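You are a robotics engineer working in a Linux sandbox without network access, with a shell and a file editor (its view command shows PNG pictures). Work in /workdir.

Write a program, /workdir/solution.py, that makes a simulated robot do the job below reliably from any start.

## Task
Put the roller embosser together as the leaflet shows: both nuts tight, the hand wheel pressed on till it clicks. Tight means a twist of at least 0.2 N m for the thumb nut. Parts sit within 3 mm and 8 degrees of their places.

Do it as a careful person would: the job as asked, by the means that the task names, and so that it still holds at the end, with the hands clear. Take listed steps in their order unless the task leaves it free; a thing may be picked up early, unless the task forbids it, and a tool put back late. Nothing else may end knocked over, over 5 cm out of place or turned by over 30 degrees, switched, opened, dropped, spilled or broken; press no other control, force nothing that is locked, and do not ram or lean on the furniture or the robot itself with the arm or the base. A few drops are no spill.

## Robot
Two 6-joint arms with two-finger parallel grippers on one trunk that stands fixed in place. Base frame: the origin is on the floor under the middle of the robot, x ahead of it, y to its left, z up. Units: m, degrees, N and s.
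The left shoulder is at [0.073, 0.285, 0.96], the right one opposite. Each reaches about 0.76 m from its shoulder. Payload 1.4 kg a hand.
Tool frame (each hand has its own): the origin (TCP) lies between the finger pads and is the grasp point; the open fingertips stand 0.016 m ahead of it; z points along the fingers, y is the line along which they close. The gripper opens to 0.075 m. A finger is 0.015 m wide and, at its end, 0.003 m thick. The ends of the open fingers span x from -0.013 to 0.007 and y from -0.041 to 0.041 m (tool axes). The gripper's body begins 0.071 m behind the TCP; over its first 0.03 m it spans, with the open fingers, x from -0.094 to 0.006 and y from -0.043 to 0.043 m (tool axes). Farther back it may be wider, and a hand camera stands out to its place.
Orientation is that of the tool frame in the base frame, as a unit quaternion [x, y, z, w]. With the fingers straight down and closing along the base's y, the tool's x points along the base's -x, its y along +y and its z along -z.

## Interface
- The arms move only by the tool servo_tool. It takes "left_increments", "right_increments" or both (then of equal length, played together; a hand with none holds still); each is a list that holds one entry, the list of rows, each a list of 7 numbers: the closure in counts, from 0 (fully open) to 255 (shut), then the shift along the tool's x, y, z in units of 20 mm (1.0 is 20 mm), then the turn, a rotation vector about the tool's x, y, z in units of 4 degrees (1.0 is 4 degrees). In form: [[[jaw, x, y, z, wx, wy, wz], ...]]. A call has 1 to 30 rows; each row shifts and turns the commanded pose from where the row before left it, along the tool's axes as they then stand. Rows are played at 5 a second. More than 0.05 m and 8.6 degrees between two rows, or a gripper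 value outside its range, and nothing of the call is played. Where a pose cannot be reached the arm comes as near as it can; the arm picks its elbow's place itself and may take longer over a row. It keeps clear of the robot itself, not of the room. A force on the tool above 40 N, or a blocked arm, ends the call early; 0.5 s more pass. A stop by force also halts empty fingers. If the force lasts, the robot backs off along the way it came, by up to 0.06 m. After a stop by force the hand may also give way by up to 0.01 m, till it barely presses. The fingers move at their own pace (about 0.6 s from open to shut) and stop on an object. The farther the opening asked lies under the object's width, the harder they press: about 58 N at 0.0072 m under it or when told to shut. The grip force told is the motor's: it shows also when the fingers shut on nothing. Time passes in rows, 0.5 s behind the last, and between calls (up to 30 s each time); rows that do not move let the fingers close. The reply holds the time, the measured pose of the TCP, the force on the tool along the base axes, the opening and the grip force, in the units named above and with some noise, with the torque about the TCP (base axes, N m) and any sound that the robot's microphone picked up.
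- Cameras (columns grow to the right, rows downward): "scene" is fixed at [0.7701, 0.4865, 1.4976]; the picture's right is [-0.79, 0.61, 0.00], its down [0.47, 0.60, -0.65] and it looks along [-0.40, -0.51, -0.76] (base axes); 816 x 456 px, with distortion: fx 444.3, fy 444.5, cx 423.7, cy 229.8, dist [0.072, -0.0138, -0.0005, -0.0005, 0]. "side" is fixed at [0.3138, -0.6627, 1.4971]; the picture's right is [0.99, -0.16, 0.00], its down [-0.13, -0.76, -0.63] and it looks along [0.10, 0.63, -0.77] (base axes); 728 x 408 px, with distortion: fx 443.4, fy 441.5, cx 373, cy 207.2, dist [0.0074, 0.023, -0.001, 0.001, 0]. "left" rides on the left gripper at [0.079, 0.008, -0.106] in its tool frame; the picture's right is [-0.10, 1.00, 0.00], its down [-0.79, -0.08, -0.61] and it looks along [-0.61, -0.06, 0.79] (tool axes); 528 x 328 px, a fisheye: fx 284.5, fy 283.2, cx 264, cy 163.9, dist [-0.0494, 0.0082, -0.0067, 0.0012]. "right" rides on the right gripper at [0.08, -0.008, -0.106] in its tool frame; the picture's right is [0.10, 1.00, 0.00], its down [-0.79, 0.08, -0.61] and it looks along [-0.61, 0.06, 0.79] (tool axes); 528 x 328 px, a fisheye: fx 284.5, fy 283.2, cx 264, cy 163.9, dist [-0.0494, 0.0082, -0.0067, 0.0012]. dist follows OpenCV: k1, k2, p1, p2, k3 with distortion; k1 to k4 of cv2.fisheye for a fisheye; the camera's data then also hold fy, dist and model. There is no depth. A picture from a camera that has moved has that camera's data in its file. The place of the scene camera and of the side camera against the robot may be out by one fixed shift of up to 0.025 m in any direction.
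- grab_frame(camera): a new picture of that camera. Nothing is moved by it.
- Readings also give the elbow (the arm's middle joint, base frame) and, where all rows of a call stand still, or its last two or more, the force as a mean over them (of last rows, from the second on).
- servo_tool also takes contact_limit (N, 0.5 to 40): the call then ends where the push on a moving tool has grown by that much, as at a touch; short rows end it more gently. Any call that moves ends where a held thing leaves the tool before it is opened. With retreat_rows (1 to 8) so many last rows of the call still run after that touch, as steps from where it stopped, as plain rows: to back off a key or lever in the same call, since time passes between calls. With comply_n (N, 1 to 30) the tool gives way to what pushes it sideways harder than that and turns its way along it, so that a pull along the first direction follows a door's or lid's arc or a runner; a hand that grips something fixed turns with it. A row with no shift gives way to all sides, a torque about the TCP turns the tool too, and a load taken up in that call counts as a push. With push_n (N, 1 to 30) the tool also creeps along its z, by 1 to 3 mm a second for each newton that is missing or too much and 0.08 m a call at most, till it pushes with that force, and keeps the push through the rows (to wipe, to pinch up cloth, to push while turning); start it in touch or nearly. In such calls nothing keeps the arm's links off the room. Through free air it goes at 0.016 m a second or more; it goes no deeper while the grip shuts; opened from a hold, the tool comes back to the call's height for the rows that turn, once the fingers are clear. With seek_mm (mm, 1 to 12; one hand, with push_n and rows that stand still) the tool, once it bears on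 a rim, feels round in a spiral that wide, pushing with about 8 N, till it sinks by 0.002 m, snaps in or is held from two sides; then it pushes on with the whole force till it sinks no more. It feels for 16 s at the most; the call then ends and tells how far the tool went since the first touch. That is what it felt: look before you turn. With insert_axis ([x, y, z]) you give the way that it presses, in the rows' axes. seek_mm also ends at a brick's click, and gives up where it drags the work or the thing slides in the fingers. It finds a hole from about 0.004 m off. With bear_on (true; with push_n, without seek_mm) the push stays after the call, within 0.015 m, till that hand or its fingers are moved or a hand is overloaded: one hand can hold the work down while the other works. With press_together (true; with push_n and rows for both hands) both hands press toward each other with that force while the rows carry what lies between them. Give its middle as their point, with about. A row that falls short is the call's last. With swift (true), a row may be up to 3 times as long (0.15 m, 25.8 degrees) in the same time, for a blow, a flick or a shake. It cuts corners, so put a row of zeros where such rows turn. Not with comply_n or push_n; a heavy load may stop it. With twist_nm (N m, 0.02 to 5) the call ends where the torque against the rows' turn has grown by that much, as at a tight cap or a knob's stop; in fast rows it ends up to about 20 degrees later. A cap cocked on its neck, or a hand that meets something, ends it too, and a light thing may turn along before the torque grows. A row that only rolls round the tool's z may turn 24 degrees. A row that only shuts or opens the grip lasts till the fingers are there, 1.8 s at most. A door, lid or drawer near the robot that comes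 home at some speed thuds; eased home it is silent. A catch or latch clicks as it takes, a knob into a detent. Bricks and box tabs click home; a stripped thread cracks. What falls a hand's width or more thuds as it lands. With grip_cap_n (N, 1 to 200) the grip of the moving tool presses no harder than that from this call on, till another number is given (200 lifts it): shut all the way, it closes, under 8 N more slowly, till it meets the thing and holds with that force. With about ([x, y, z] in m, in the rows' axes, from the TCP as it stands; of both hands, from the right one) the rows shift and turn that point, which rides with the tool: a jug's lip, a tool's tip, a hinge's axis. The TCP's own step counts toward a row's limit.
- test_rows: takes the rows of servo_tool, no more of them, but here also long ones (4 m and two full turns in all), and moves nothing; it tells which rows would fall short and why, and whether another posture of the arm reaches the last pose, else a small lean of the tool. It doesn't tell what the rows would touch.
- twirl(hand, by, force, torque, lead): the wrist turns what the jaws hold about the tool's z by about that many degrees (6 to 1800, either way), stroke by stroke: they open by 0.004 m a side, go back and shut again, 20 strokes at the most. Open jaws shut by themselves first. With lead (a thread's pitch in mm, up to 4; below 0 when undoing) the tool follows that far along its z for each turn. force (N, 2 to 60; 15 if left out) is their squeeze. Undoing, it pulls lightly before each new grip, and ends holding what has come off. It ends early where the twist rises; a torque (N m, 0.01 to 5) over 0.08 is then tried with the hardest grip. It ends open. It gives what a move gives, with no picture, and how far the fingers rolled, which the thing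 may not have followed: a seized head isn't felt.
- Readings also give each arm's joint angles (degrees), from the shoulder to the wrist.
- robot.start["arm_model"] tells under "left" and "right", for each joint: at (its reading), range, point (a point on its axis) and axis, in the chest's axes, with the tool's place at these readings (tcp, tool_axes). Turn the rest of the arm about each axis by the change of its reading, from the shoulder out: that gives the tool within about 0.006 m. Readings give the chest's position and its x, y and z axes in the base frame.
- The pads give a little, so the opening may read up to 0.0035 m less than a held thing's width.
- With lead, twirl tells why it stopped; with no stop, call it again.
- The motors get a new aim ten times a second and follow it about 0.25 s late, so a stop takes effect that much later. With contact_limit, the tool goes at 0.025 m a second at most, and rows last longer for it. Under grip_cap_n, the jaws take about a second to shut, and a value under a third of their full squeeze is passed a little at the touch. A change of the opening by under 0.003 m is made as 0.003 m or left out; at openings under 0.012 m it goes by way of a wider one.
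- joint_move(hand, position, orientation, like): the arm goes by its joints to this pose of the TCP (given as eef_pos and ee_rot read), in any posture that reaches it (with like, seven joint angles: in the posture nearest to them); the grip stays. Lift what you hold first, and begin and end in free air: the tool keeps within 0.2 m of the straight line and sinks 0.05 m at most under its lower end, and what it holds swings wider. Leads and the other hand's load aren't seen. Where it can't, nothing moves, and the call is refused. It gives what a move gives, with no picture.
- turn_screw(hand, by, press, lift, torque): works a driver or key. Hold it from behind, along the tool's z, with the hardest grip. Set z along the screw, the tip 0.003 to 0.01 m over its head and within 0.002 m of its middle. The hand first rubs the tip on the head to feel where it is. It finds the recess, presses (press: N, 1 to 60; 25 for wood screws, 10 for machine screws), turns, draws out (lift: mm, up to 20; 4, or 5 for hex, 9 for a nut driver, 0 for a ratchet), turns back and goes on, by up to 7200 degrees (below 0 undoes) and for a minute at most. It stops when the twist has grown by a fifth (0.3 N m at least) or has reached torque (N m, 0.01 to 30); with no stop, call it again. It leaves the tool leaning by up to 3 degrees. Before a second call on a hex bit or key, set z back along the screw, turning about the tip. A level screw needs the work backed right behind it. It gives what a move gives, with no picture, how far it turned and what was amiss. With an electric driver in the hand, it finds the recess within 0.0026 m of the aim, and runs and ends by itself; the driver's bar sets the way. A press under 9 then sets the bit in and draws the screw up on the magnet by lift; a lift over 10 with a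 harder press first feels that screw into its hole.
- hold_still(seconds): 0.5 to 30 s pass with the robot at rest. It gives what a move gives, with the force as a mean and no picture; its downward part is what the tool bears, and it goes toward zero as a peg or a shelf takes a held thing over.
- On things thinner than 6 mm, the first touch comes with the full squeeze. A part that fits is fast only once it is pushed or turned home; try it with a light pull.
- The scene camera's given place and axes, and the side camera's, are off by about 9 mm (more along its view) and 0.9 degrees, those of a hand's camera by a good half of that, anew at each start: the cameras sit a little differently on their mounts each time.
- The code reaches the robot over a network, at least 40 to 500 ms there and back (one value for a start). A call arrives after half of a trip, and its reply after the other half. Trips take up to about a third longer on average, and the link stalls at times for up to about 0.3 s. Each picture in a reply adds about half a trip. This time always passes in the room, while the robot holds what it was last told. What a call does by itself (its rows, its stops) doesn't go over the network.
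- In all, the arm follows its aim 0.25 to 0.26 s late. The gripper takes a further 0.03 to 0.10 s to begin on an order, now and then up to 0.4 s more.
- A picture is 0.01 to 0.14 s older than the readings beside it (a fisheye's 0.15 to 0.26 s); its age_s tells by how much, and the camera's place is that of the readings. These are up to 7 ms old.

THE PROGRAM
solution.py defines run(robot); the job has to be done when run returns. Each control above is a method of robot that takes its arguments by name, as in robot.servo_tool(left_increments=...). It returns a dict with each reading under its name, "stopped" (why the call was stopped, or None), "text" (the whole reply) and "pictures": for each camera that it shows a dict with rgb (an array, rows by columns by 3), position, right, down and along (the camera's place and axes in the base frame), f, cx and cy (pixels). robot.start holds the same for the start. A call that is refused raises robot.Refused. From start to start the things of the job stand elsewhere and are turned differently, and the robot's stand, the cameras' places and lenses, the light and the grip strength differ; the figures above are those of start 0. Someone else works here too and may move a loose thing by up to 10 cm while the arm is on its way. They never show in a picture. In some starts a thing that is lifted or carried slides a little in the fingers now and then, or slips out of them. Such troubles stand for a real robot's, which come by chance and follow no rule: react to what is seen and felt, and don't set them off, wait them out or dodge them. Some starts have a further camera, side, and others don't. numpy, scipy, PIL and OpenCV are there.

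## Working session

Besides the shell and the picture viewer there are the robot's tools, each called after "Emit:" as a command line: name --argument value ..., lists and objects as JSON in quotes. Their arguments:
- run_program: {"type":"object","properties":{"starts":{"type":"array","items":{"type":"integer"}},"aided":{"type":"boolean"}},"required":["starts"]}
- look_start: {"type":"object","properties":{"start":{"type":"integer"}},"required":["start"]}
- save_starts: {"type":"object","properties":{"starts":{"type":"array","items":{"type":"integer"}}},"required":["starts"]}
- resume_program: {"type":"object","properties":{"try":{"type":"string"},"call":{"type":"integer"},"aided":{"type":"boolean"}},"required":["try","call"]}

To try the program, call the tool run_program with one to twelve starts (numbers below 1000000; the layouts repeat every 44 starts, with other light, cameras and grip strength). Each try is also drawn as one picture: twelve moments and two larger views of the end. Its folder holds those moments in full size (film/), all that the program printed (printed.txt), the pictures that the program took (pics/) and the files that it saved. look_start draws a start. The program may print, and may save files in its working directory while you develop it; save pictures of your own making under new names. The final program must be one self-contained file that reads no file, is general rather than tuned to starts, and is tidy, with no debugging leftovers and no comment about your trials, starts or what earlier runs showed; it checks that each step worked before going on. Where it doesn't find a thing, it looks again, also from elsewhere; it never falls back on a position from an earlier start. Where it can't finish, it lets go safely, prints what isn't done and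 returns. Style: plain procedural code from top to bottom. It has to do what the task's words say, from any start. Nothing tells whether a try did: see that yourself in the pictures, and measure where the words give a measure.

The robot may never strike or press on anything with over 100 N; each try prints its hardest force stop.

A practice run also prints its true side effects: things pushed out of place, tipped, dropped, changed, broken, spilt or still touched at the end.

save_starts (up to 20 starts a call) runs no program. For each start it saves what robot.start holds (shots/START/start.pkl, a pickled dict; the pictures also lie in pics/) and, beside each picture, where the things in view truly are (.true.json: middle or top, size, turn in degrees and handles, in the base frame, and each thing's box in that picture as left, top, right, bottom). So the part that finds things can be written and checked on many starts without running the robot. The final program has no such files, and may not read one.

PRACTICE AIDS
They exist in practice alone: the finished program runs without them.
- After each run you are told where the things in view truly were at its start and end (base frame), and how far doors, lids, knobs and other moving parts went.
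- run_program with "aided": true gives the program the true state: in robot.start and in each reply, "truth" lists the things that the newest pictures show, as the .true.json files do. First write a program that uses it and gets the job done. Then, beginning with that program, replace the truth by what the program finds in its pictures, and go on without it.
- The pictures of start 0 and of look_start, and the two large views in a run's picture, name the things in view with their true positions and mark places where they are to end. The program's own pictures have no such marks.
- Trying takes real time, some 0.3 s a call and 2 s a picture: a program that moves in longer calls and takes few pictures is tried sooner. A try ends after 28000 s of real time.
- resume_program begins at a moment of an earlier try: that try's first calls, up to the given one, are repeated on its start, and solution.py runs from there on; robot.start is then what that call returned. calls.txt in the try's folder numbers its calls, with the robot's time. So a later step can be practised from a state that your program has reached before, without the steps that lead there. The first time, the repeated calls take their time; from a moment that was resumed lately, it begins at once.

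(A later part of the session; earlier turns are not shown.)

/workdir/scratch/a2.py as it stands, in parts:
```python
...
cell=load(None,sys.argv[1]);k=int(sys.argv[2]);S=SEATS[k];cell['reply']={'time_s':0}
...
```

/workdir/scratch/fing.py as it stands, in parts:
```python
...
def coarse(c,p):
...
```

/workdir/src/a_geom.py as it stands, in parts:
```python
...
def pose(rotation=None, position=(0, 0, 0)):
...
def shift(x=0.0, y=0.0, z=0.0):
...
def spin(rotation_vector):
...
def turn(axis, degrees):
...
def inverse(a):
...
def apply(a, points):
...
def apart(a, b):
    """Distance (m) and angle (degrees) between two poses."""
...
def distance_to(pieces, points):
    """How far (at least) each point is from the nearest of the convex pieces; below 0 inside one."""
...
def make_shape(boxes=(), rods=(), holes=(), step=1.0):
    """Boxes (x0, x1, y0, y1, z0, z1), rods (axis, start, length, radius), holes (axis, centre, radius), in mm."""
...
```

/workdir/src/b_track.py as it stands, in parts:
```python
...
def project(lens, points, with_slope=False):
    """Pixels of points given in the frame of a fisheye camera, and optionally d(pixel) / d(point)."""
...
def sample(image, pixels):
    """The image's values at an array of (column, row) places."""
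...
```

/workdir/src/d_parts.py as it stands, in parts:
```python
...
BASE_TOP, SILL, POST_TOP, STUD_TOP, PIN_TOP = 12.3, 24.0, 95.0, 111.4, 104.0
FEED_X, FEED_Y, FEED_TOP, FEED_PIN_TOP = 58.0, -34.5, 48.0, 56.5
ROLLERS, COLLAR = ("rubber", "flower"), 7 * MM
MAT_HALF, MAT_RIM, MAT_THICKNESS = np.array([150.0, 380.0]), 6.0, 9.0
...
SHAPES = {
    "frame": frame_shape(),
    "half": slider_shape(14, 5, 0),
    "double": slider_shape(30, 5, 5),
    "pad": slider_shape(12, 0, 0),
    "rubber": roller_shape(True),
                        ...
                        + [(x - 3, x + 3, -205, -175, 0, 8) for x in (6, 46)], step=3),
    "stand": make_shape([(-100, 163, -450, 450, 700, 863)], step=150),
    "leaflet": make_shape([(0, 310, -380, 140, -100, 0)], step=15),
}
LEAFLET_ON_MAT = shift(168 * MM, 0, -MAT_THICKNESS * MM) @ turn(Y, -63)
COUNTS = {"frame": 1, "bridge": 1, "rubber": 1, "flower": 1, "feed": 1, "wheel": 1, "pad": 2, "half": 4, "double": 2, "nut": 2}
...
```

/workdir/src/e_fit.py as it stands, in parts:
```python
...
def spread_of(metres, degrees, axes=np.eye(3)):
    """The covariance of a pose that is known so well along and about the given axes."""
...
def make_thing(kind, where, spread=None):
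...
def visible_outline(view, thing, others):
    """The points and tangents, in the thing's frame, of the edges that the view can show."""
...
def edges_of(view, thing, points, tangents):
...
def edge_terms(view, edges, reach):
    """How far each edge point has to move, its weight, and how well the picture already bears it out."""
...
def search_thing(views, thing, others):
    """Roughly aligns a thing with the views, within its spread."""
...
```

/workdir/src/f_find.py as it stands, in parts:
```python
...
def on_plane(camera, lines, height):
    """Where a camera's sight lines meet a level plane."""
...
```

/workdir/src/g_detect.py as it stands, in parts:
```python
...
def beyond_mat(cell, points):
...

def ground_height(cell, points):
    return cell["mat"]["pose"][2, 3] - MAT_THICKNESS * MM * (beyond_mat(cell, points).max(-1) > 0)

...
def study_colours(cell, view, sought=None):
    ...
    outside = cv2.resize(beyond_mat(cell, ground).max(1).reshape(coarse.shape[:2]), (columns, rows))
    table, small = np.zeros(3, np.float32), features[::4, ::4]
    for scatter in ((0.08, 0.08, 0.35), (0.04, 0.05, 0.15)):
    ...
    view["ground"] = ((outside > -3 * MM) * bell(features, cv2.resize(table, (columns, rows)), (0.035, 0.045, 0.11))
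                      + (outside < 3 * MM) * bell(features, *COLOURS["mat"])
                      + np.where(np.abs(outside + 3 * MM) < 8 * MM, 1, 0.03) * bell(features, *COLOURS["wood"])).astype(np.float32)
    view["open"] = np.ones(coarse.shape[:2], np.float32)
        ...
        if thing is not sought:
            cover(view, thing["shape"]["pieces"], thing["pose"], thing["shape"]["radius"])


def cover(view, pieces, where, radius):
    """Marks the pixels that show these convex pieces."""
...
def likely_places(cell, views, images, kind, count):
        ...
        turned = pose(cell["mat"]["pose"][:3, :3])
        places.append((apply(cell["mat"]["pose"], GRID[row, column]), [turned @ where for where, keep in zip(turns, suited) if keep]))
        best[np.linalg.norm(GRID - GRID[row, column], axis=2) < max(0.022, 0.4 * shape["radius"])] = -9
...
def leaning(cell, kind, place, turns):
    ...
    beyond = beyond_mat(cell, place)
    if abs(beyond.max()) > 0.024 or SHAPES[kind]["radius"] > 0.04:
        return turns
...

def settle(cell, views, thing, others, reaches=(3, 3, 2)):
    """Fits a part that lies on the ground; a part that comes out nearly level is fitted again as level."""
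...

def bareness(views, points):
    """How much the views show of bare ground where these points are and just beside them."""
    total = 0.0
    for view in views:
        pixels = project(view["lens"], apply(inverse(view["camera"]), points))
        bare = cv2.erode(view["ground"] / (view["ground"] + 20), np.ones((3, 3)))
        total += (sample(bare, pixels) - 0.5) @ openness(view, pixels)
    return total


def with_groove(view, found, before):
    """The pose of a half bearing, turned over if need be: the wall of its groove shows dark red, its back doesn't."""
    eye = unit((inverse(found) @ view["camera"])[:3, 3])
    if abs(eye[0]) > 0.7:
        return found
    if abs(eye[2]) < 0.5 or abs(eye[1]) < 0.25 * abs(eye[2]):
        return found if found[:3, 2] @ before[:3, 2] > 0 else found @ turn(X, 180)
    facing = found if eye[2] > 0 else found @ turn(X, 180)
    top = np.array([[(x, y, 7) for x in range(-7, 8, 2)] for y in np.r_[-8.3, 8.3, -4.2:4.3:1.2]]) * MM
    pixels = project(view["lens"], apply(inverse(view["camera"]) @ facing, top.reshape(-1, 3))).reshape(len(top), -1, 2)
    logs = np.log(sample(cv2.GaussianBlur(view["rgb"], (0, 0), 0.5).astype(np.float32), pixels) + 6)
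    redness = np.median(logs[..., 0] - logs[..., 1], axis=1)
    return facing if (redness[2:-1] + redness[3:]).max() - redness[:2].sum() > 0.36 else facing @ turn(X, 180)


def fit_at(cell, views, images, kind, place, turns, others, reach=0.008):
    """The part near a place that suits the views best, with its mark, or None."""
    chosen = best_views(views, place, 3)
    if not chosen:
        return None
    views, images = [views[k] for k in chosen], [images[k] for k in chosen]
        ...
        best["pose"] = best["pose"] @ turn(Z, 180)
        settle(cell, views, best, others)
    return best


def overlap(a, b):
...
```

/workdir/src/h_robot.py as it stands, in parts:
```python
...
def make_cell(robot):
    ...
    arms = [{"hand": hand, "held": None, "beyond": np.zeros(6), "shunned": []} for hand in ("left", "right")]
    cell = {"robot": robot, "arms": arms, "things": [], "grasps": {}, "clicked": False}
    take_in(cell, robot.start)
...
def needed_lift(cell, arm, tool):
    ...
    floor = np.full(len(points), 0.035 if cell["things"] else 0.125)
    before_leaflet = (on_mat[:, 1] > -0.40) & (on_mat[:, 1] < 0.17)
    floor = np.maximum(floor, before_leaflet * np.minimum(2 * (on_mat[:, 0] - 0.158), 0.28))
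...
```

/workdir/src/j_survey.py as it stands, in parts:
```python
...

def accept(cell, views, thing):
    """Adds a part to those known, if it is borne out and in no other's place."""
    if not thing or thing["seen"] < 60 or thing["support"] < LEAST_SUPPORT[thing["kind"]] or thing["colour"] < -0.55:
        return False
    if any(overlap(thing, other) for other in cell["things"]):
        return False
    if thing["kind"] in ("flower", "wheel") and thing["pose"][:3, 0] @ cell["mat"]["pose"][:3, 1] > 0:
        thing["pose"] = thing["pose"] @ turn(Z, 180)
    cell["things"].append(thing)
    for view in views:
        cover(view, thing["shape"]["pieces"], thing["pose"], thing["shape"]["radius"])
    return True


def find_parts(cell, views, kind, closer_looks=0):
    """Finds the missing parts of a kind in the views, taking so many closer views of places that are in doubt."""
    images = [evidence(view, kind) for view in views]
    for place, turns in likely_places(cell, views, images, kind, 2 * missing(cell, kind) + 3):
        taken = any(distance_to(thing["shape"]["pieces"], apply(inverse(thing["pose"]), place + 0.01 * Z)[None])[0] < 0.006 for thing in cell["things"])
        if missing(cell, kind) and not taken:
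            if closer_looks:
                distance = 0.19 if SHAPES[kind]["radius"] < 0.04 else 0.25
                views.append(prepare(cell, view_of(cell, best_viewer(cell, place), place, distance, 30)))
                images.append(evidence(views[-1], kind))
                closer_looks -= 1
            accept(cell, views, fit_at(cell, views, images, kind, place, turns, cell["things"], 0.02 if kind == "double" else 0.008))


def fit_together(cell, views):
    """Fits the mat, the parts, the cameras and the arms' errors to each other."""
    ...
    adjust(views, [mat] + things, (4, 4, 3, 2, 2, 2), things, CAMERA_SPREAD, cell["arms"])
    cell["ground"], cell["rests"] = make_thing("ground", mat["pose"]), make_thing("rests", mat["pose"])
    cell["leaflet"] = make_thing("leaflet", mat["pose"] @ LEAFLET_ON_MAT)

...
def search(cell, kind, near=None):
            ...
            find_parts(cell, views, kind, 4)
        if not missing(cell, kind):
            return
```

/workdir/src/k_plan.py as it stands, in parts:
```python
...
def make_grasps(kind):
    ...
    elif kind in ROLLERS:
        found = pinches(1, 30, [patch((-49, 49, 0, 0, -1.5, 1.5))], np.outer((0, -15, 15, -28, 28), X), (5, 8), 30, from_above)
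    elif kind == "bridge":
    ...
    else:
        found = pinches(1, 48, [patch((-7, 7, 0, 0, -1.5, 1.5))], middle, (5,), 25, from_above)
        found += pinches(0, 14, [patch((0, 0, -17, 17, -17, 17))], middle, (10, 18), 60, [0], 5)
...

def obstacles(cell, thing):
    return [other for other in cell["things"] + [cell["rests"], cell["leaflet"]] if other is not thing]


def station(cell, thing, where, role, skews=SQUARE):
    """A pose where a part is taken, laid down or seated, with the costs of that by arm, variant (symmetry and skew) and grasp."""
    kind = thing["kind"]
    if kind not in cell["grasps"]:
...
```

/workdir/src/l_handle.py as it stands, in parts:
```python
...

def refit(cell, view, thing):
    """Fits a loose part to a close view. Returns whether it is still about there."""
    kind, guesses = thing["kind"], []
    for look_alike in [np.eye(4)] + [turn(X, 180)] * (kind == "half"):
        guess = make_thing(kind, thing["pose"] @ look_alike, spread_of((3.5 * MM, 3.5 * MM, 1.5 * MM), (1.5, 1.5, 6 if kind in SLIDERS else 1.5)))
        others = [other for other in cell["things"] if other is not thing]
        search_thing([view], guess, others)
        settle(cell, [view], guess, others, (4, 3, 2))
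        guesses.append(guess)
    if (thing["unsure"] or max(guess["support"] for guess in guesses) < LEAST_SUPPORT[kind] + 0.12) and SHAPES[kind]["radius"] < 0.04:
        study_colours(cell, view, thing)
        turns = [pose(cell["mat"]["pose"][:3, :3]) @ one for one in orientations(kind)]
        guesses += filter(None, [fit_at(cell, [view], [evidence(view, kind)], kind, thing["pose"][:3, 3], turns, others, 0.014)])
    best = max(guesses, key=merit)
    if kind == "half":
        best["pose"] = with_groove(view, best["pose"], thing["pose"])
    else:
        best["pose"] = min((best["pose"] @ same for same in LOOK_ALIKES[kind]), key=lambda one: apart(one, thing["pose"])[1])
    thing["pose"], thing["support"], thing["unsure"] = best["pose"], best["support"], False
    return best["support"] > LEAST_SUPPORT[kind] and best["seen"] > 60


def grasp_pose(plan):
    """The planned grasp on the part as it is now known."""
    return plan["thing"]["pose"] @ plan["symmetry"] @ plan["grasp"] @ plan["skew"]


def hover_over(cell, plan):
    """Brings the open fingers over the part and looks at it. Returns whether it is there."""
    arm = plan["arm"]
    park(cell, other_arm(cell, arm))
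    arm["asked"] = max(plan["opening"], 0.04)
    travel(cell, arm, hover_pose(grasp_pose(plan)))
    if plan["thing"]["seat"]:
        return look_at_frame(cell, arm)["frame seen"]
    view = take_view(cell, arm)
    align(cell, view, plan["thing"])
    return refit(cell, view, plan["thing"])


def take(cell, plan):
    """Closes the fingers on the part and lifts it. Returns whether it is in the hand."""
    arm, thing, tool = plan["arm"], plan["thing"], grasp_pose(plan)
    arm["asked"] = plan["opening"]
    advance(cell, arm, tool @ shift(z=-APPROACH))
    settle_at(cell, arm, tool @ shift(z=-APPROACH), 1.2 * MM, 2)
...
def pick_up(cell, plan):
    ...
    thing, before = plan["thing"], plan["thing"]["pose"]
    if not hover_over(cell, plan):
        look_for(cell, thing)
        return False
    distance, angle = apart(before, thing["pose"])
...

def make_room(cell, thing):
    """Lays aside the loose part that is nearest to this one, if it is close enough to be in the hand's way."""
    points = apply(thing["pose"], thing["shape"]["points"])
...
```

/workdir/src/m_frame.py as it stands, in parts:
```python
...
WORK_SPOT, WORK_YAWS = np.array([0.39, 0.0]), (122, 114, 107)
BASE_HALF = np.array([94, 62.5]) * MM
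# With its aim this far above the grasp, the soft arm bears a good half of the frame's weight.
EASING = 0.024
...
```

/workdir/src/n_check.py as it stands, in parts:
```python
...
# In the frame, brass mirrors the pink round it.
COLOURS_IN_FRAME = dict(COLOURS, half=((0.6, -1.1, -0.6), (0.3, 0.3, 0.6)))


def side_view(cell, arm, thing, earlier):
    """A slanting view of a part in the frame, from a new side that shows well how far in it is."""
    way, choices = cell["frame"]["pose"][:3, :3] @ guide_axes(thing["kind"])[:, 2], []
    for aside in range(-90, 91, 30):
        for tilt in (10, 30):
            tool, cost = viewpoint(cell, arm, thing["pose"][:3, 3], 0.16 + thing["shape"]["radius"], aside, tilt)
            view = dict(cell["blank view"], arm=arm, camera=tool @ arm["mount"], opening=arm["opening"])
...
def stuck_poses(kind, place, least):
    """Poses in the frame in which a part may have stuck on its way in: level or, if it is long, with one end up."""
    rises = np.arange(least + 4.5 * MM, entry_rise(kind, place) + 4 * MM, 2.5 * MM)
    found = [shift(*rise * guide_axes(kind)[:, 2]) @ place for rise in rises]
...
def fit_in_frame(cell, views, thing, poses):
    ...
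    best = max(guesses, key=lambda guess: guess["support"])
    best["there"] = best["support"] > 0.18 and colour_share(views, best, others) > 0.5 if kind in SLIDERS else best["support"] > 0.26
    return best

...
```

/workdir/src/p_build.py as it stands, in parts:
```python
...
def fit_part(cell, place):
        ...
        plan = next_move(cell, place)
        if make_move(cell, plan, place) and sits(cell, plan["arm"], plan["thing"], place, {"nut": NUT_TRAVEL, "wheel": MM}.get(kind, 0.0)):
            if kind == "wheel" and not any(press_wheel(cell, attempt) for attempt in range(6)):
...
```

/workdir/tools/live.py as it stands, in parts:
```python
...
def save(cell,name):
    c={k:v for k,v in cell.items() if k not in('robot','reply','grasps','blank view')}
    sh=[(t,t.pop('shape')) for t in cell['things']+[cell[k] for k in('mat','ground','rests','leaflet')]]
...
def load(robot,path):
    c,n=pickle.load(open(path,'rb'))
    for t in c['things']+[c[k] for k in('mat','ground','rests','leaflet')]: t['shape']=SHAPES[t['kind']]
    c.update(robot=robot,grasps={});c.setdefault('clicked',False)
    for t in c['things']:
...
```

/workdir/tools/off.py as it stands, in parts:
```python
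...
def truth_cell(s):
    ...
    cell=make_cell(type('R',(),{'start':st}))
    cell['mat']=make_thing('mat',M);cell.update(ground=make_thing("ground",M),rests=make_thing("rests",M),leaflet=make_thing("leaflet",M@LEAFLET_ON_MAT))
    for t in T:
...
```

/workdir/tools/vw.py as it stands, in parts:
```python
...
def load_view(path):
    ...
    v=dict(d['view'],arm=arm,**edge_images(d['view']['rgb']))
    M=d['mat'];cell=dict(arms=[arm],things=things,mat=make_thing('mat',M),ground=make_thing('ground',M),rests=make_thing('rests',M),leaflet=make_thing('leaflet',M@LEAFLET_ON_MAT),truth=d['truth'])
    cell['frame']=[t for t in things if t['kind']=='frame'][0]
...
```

```bash
cd /workdir; python3 - <<'E'
import sys;sys.path.insert(0,'tools')
from ed import *
# shapes
sub('d_parts.py','''    "stand": make_shape''','''    "rim": make_shape([np.r_[np.outer(MAT_HALF, (-1, 1)).ravel(), -MAT_THICKNESS, -3.5]], step=15),
    "stand": make_shape''')
sub('d_parts.py','''make_shape([(0, 310, -380, 140, -100, 0)], step=15),
}
''','''make_shape([(0, 310, -380, 320, -100, 0)], step=15),
}
# The leaflet's easel stands somewhere behind this slope.
''')
sub('h_robot.py','(on_mat[:, 1] < 0.17)','(on_mat[:, 1] < 0.34)')
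sub('j_survey.py','''    cell["ground"], cell["rests"] = make_thing("ground", mat["pose"]), make_thing("rests", mat["pose"])
''','''    cell.update({kind: make_thing(kind, mat["pose"]) for kind in ("ground", "rests", "rim")})
''')
redef('k_plan.py','obstacles','''
def obstacles(cell, thing):
    """What the hand has to keep clear of when it handles a part. The leaflet can only stand behind a small part."""
    behind = apply(inverse(cell["mat"]["pose"]) @ thing["pose"], thing["shape"]["corners"])[:, 0].max() - LEAFLET_ON_MAT[0, 3]
    leaflet = make_thing("leaflet", cell["mat"]["pose"] @ shift(max(behind, 0) * (thing["kind"] in SMALL)) @ LEAFLET_ON_MAT)
    return [other for other in cell["things"] + [cell["rests"], cell["rim"], leaflet] if other is not thing]
''')
sub('k_plan.py','np.outer((0, -15, 15, -28, 28), X), (5, 8), 30','np.outer((0, -15, 15, -28, 28), X), (8.5, 10.5), 30')
sub('k_plan.py','''middle, (5,), 25, from_above)''','''middle, (5, 9, 12, 14), 16, range(-60, 61, 10))''')

# ground and evidence
redef('g_detect.py','ground_height','''
def on_base(cell, points):
    """Which points are over the frame's base, once it is known."""
    if "frame" not in cell:
        return np.zeros(points.shape[:-1], bool)
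    return (np.abs(apply(inverse(cell["frame"]["pose"]), points)[..., :2]) < BASE_HALF).all(-1)


def ground_height(cell, points):
    return cell["mat"]["pose"][2, 3] + MM * np.where(on_base(cell, points), BASE_TOP, -MAT_THICKNESS * (beyond_mat(cell, points).max(-1) > 0))
''')
sub('m_frame.py','BASE_HALF = np.array([94, 62.5]) * MM\n','')
sub('d_parts.py','ROLLERS, COLLAR =','BASE_HALF = np.array([94, 62.5]) * MM\nROLLERS, COLLAR =')
sub('g_detect.py','''    table, small =''','''    base = on_base(cell, on_plane(view["camera"], view["rays"], cell["mat"]["pose"][2, 3] + BASE_TOP * MM))
    base = cv2.resize(cv2.dilate(base.reshape(coarse.shape[:2]).astype(np.float32), np.ones((9, 9))), (columns, rows))
    table, small =''')
sub('g_detect.py','''bell(features, *COLOURS["mat"])
                      + np''','''bell(features, *COLOURS["mat"]) + base * bell(features, *COLOURS["frame"])
                      + np''')
sub('g_detect.py','''            cover(view, thing["shape"]["pieces"], thing["pose"], thing["shape"]["radius"])


def cover''','''            cover(view, thing["shape"]["pieces"][thing is cell.get("frame"):], thing["pose"], thing["shape"]["radius"])


def cover''')
sub('g_detect.py','''        places.append((apply(cell["mat"]["pose"], GRID[row, column]), [turned''','''        place = apply(cell["mat"]["pose"], GRID[row, column])
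        places.append((np.r_[place[:2], ground_height(cell, place)], [turned''')
redef('g_detect.py','bareness','''
def bareness(views, points):
    """The share of these points at which, and just beside which, the views show bare ground."""
    bare, shown = 0.5, 1.0
    for view in views:
        pixels = project(view["lens"], apply(inverse(view["camera"]), points))
        weights = openness(view, pixels)
        bare, shown = bare + sample(cv2.erode(view["ground"] / (view["ground"] + 20), np.ones((3, 3))), pixels) @ weights, shown + weights.sum()
    return bare / shown


def appraise(views, thing, others):
    """Notes how much of a fitted part looks like bare ground, and how much better its edges match there than a little aside."""
    moves = [np.zeros(2)] + [radius * spin((k * np.pi / 4 + radius) * Z)[0, :2] for radius in (4, 7) for k in range(8)]
    borne = np.zeros(len(moves))
    for view in views:
        edges = edges_of(view, thing, *visible_outline(view, thing, others))
        if len(edges["points"]) > 5:
            borne += [edge_terms(view, dict(edges, pixels=edges["pixels"] + move), 2)[2] @ edges["length"] for move in moves]
    thing["distinct"] = (borne[0] - borne[1:].max()) / max(thing["seen"], 60)
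    thing["bare"] = bareness(views, apply(thing["pose"], thing["shape"]["skin"][::5]))


def borne_out(thing, expected=False):
    """Whether an appraised part is really there. Less is asked of one that is where it was expected."""
    least, plain = LEAST_SUPPORT[thing["kind"]] * (0.8 if expected else 1), 0.13 if expected else 0.22
    if thing["seen"] < 60 or thing["bare"] > 0.3 and thing["kind"] not in ("nut", "double"):
        return False
    return thing["support"] > least and thing["distinct"] > 0.03 or thing["distinct"] > plain
''')
sub('g_detect.py','''        settle(cell, views, best, others)
    return best
''','''        settle(cell, views, best, others)
    appraise(views, best, others)
    return best
''')
sub('g_detect.py','''def settle(cell''','''def propped(turns):
    """Orientations of a part that has fallen with one side on something low."""
    return [turn(spin(np.radians(way) * Z) @ X, 27) @ where for way in range(0, 360, 45) for where in turns[::2]]


def settle(cell''')
sub('g_detect.py','''    if abs(beyond.max()) > 0.024 or SHAPES[kind]["radius"] > 0.04:''','''    if abs(beyond.max()) > 0.024 or SHAPES[kind]["radius"] > 0.04 or len(turns) > 100:''')

# accepting and searching
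redef('j_survey.py','accept','''
def accept(cell, views, thing):
    """Adds a part to those known, if it is borne out and in no other's place. Returns whether it did."""
    if not thing or not borne_out(thing) or thing["colour"] < -0.55 and thing["distinct"] < 0.22:
        return False
    if any(overlap(thing, other) for other in cell["things"]):
        return False
    if thing["distinct"] < 0.25 and any(np.linalg.norm(place - thing["pose"][:3, 3]) < 0.025 for place in cell["mirages"]):
        return False
    if thing["kind"] in ("flower", "wheel") and thing["pose"][:3, 0] @ (cell["mat"]["pose"][:3, 1] - 2 * Z) > 0:
        thing["pose"] = thing["pose"] @ turn(Z, 180)
    cell["things"].append(thing)
    for view in views:
        cover(view, thing["shape"]["pieces"], thing["pose"], thing["shape"]["radius"])
    return True
''')
redef('j_survey.py','find_parts','''
def find_parts(cell, views, kind, closer_looks=0):
    """Finds the missing parts of a kind in the views, taking so many closer views of places that are in doubt."""
    images, small = [evidence(view, kind) for view in views], SHAPES[kind]["radius"] < 0.04
    for place, turns in likely_places(cell, views, images, kind, 2 * missing(cell, kind) + 3):
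        taken = any(distance_to(thing["shape"]["pieces"], apply(inverse(thing["pose"]), place + 0.01 * Z)[None])[0] < 0.006 for thing in cell["things"])
        if missing(cell, kind) and not taken:
            if closer_looks > 0:
                views.append(prepare(cell, view_of(cell, best_viewer(cell, place), place, 0.19 if small else 0.25, 30)))
                images.append(evidence(views[-1], kind))
            thing = fit_at(cell, views, images, kind, place, turns, cell["things"], 0.02 if kind == "double" else 0.008)
            if not accept(cell, views, thing) and closer_looks > 0 and small and thing and thing["colour"] > -0.2:
                accept(cell, views, fit_at(cell, views, images, kind, place, propped(turns), cell["things"]))
            closer_looks -= 1
''')
sub('j_survey.py','''        if not missing(cell, kind):
            return
''','''        if not missing(cell, kind):
            return
        cell["mirages"] = []
''')
sub('h_robot.py','"things": [], "grasps": {},','"things": [], "mirages": [], "grasps": {},')

# hovering
redef('l_handle.py','refit','''
def refit(cell, view, thing):
    """Fits a loose part to a close view. Returns whether it is still about there."""
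    kind, guesses, others = thing["kind"], [], [other for other in cell["things"] if other is not thing]
    align(cell, view, thing)
    study_colours(cell, view, thing)
    for look_alike in [np.eye(4)] + [turn(X, 180)] * (kind == "half"):
        guess = make_thing(kind, thing["pose"] @ look_alike, spread_of((3.5 * MM, 3.5 * MM, 1.5 * MM), (1.5, 1.5, 6 if kind in SLIDERS else 1.5)))
        search_thing([view], guess, others)
        settle(cell, [view], guess, others, (4, 3, 2))
        guesses.append(guess)
    if (thing["unsure"] or max(guess["support"] for guess in guesses) < LEAST_SUPPORT[kind] + 0.12) and SHAPES[kind]["radius"] < 0.04:
        turns = [pose(cell["mat"]["pose"][:3, :3]) @ one for one in orientations(kind)]
        guesses += filter(None, [fit_at(cell, [view], [evidence(view, kind)], kind, thing["pose"][:3, 3], turns, others, 0.014)])
    best = max(guesses, key=merit)
    appraise([view], best, others)
    if kind == "half":
        best["pose"] = with_groove(view, best["pose"], thing["pose"])
    else:
        best["pose"] = min((best["pose"] @ same for same in LOOK_ALIKES[kind]), key=lambda one: apart(one, thing["pose"])[1])
    there = borne_out(best, not thing["unsure"])
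    thing.update(pose=best["pose"], support=best["support"], unsure=False)
    return there


def edges_from(cell, arm, tool, thing):
    """The edges of a thing that the hand's camera would show with the tool at this pose."""
    view = dict(cell["blank view"], arm=arm, camera=tool @ arm["mount"], opening=arm["asked"])
    return edges_of(view, thing, *visible_outline(view, thing, cell["things"]))


def go_to_see(cell, arm, thing, ways, earlier=()):
    """Takes the hand to a new side from which its camera shows well where a thing is along these directions."""
    choices = []
    for aside in range(-90, 91, 30):
        for tilt in (10, 30):
            tool, cost = viewpoint(cell, arm, thing["pose"][:3, 3], 0.16 + thing["shape"]["radius"], aside, tilt)
            edges, camera = edges_from(cell, arm, tool, thing), tool @ arm["mount"]
            shown = (edges["length"] @ np.abs(edges["slope"] @ (ways @ camera[:3, :3]).T)).min() * MM
            repeats = sum(apart(camera, other["camera"])[1] < 25 for other in earlier)
            choices.append((np.log(shown + 1) - 0.01 * cost - 0.002 * apart(tool_now(arm), tool)[1] - 2 * repeats, tool))
    travel(cell, arm, max(choices, key=lambda choice: choice[0])[1])
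''')
redef('l_handle.py','hover_over','''
def hover_over(cell, plan):
    """Brings the open fingers over the part and looks at it, first from elsewhere if it is hidden from there. Returns whether it is there."""
    arm, thing = plan["arm"], plan["thing"]
    park(cell, other_arm(cell, arm))
    arm["asked"] = max(plan["opening"], 0.04)
    screened = not thing["seat"] and edges_from(cell, arm, hover_pose(grasp_pose(plan)), thing)["length"].sum() < 130
    if screened:
        go_to_see(cell, arm, thing, np.array([X, Y]))
        if not refit(cell, take_view(cell, arm), thing):
            return False
    travel(cell, arm, hover_pose(grasp_pose(plan)))
    if thing["seat"]:
        return look_at_frame(cell, arm)["frame seen"]
    if screened:
        align(cell, take_view(cell, arm))
    return screened or refit(cell, take_view(cell, arm), thing)
''')
sub('l_handle.py','''    if not hover_over(cell, plan):
        look_for''','''    if not hover_over(cell, plan):
        cell["mirages"] += [before[:3, 3], thing["pose"][:3, 3]]
        look_for''')
sub('l_handle.py','''def make_room(cell, thing):
    """Lays aside the loose part that is nearest to this one, if it is close enough to be in the hand's way."""''','''def make_room(cell, thing):
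    """Moves the nearest loose part, if it may be in the hand's way, to about half the frame's length from this one."""''')

# seat check
redef('n_check.py','side_view','''
def side_view(cell, arm, thing, earlier):
    """A slanting view of a part in the frame, from a new side that shows well how far in it is."""
    go_to_see(cell, arm, thing, guide_axes(thing["kind"]).T[2:] @ cell["frame"]["pose"][:3, :3].T, earlier)
    return look_at_frame(cell, arm)
''')
sub('n_check.py','rises = np.arange(least + 4.5 * MM,','rises = np.arange(least + 3.2 * MM,')
sub('n_check.py','''    best["there"] = best["support"] > 0.18 and colour_share(views, best, others) > 0.5 if kind in SLIDERS else best["support"] > 0.26
''','''    coloured = colour_share(views, best, others) > 0.5
    best["there"] = best["support"] > 0.17 and coloured or best["support"] > 0.26 and kind not in SLIDERS
''')
redef('n_check.py','sits','''
def sits(cell, arm, thing, place):
    """Whether a part is in the frame as far as it goes by itself. If it isn't, notes where it is stuck, or looks for it."""
    kind, views = thing["kind"], []
    rises = np.array(SEATED_RISES.get(kind, (0, 1.3))) * MM
    thing["seat"], thing["pose"] = place, cell["frame"]["pose"] @ place["pose"]
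    for lead in (0.06, 0.04, 0.0):
        views.append(side_view(cell, arm, thing, views))
        seated = fit_in_frame(cell, views, thing, [shift(*rise * guide_axes(kind)[:, 2]) @ place["pose"] for rise in rises])
        stuck = fit_in_frame(cell, views, thing, stuck_poses(kind, place["pose"], rises[-1]))
        if seated["there"] and (seated["support"] > stuck["support"] + lead or not stuck["there"]):
            return True
    if stuck["there"]:
        thing["seat"], thing["pose"] = {"pose": inverse(cell["frame"]["pose"]) @ stuck["pose"], "stuck": True}, stuck["pose"]
    else:
        look_for(cell, thing)
    return False
''')
sub('n_check.py','''def sits(cell, arm, thing, place):''','''def sits(cell, arm, thing, place, started=False):''')
sub('n_check.py','''    """Whether a part is in the frame as far as it goes by itself. If it isn't, notes where it is stuck, or looks for it."""''','''    """Whether a part is in its place, or just started on its stud or stub. If it isn't, notes where it is stuck, or looks for it."""''')
sub('n_check.py','''np.array(SEATED_RISES.get(kind, (0, 1.3))) * MM''','''np.array(STARTED_RISES[kind] if started else (0, 1.3)) * MM''')
sub('n_check.py','''(0.3, 0.3, 0.6)))
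''','''(0.3, 0.3, 0.6)))
# How far (mm) before their places a nut and the hand wheel stand till they are screwed or pressed home.
STARTED_RISES = {"nut": (6, 7.3), "wheel": (0.5, 2, 3.5, 5)}
''')
sub('p_build.py','''sits(cell, plan["arm"], plan["thing"], place, {"nut": NUT_TRAVEL, "wheel": MM}.get(kind, 0.0)):''','''sits(cell, plan["arm"], plan["thing"], place, kind in STARTED_RISES):''')
for f in('tools/off.py','tools/vw.py'):
    s=open(f).read().replace('rests=make_thing("rests",M),','rests=make_thing("rests",M),rim=make_thing("rim",M),').replace("rests=make_thing('rests',M),","rests=make_thing('rests',M),rim=make_thing('rim',M),mirages=[],");open(f,'w').write(s)
sub('tools/live.py',"""    for t in c['things']+[c[k] for k in('mat','ground','rests','leaflet')]: t['shape']=SHAPES[t['kind']]
""","""    c['rim']=make_thing('rim',c['mat']['pose']);c.setdefault('mirages',[])
    for t in c['things']+[c[k] for k in('mat','ground','rests','leaflet')]: t['shape']=SHAPES[t['kind']]
""")
sub('tools/live.py',"'grasps','blank view')}","'grasps','blank view','rim')}")
E
grep -n "NUT_TRAVEL\|sits(" src/*.py; cat scratch/p3.py; cat scratch/a2.py
```

```text
src/n_check.py:54:def sits(cell, arm, thing, place, started=False):
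src/n_nuts.py:7:NUT_TRAVEL = 6 * MM
src/n_nuts.py:72:    return shift(z=0.5 * max(NUT_TRAVEL - nut["turns"] * MM, 0))
src/p_build.py:52:        if sits(cell, arm, nut, place) and tight:
src/p_build.py:67:        if make_move(cell, plan, place) and sits(cell, plan["arm"], plan["thing"], place, kind in STARTED_RISES):
import sys; sys.path[:0]=['/workdir/tools']
from off import *
def clamp(tilt,ty,tz,side=-1,flare=-1):
    z=np.array([0,side*np.sin(np.radians(tilt)),-np.cos(np.radians(tilt))]);y=flare*X;R=np.c_[np.cross(y,z),y,z]
    return pose(R,np.array([92,ty,tz])*MM-.016*z)
C=[clamp(30,31,42),clamp(40,29,42)]
for s in map(int,sys.argv[1:]):
    cell=truth_cell(s);F=cell['frame'];t0=time.time()
    goal=working_place(cell);o=f"{s} {(goal[:2,3]*1000).round()} {heading(goal[:,0]):.0f} "
    for _ in range(5):
        path=frame_path(F['pose'],goal)
        if len(path)<4: break
        for t in [t for t in cell['things'] if t['kind'] in SMALL and in_the_way(t,path)]:
            p=plan_aside(cell,t,[make_thing('frame',x) for x in path[::-6]])
            o+=f"aside {t['kind']} "+(f"{p['cost']:.0f} " if p else 'NONE ')
            if p: t['pose']=p['release']['pose']
        p=plan_drag(cell,path)
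        if not p: o+='NODRAG ';break
        o+=f"{p['arm']['hand'][0]}{len(p['path'])}/{len(path)} ";F['pose']=p['path'][-1]
    o+=f'{time.time()-t0:.0f}s |';t0=time.time()
    for S in SEATS:
        t1=time.time();L=[t for t in cell['things'] if t['kind']==S['kind'] and not t['seat']]
        p=plan_move(cell,L,F['pose']@S['pose']);t=p['thing'] if p else L[0]
        o+=f" {S['kind'][:2]}"+(f"{p['arm']['hand'][0].upper()}{p['cost']:.0f}"+'*'*(p['moves']-1)+'~'*int(apart(p['skew'],np.eye(4))[1]/11) if p else 'NONE')+(f'({time.time()-t1:.0f}s)' if time.time()-t1>4 else '')
        t['pose']=F['pose']@S['pose'];t['seat']=S
    o+=' | strokes '+str([max(len(stroke_for(a,(F['pose']@S['pose'])[:3,3])) for a in cell['arms'])*5-5 for S in SEATS[11:13]])
    o+=' clamp '+str(clamp_costs(cell,F['pose']).min(0).round())
    print(o,f'{time.time()-t0:.0f}s',flush=True)
import sys; sys.path[:0]=['/workdir/tools']
from live import *
import live
live.log=lambda *a:print(*a)
cell=load(None,sys.argv[1]);k=int(sys.argv[2]);S=SEATS[k];cell['reply']={'time_s':0}
for t in candidates(cell,S['kind']): print(t['kind'],t['pose'][:3,3]*1000,t['pose'][:3,:3].T.ravel())
p=plan_move(cell,candidates(cell,S['kind']),cell['frame']['pose']@S['pose'])
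if p:
    T=grasp_pose(p);a=p['arm'];print('tool',T[:3,3]*1000,'z',T[:3,2],'x',T[:3,0],'tilt',angle_between(T[:3,2],-Z),'joints',np.degrees(read_joints(a,T)),'room',joint_room(a,T))
    for T1 in (T,hover_pose(T)):
        g=apply(T1,gripper_shape(p['opening'])['points'])
        print([(o['kind'],round(1000*distance_to(o['shape']['pieces'],apply(inverse(o['pose']),g)).min(),1)) for o in obstacles(cell,p['thing'])+[cell['ground']] if distance_to(o['shape']['pieces'],apply(inverse(o['pose']),g)).min()<.03])
    print(cell['arms'][1]['error'][:9]*57.3)
```

```bash
cd /workdir; ls; wc -l src/*.py; ls scratch tools; cat solution.py
```

```text
pics
runs
scratch
shots
solution.py
src
start0
tools
   189 src/a_geom.py
   102 src/b_track.py
    93 src/c_arm.py
   106 src/d_parts.py
   188 src/e_fit.py
    93 src/f_find.py
   301 src/g_detect.py
   204 src/h_robot.py
   198 src/j_survey.py
   326 src/k_plan.py
   228 src/l_handle.py
   152 src/m_frame.py
   164 src/m_seat.py
    69 src/n_check.py
    90 src/n_nuts.py
    46 src/o_wheel.py
    89 src/p_build.py
  2638 total
scratch:
a.png
a1.py
a2.py
a3.py
a4.py
a5.py
a6.py
b.png
b1.py
b2.py
b3.py
b4.py
b5.py
b6.py
b7.py
b8.py
b9.py
ba.py
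ba2.py
ba3.pkl
ba3.py
c1.py
c2.py
c3.py
c3a.txt
c3b.txt
cal.pkl
cal.py
cal10.pkl
cal14.pkl
cal16.pkl
cal2.py
cal20.pkl
cal26.pkl
cal28.pkl
cal3.py
cams.pkl
col.pkl
col.py
d1.png
d1.py
d12.png
d16.png
d19.png
d2.py
d26.png
d28.png
d3.png
d3.py
d32.png
d37.png
d39.png
d6.png
d9.png
e1.py
e2.py
e3.py
e4.py
e5.py
e6.py
f1.py
far0.pkl
far1.pkl
fing.pkl
fing.py
fing2.py
gam.py
h1.png
h1.py
h2.py
h2a.txt
h3.png
h3.py
halves1.pkl
halves12.pkl
halves16.pkl
halves19.pkl
halves26.pkl
halves28.pkl
halves3.pkl
halves32.pkl
halves37.pkl
halves39.pkl
halves6.pkl
halves9.pkl
hov0.pkl
hov1.pkl
k2.py
k3.py
kin.py
m0.png
m1.png
m1.py
m2.png
m3.png
mont.py
n1.py
none_1_17.pkl
none_1_23.pkl
none_1_64.pkl
none_1_83.pkl
none_1_9.pkl
none_2_121.pkl
none_2_81.pkl
none_2_97.pkl
o1.txt
o2.txt
p1.py
p2.py
p3.py
p3a.txt
p3b.txt
p4.py
p5.py
p6.py
probe_rows.pkl
r1.py
r2.py
rect.py
smoke.py
sol_drop.py
sol_stub.py
src_bak1
src_bak2
src_bak3
src_bak4
src_bak5
src_bak6
t1.py
t10.py
t2.py
t3.py
t4.py
t5.py
t6.py
t7.py
t8.py
t9.py
v.jpg
v.png
v2.png
w1.py
w2.py
w3.py
w4.py
w5.py
wheel.png

tools:
__pycache__
cam.py
crop.py
dev.py
dev2.py
ed.py
ev.sh
hooks.py
lib.py
live.py
off.py
sheet.py
summ.sh
truth.py
vw.py
import sys; sys.path.insert(0,'/workdir/tools')
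from live import *
DROP.update(half=.2,double=.3,pad=.3,rubber=.5,flower=.5,bridge=.6,nut=.4,feed=.6,wheel=.7)
```

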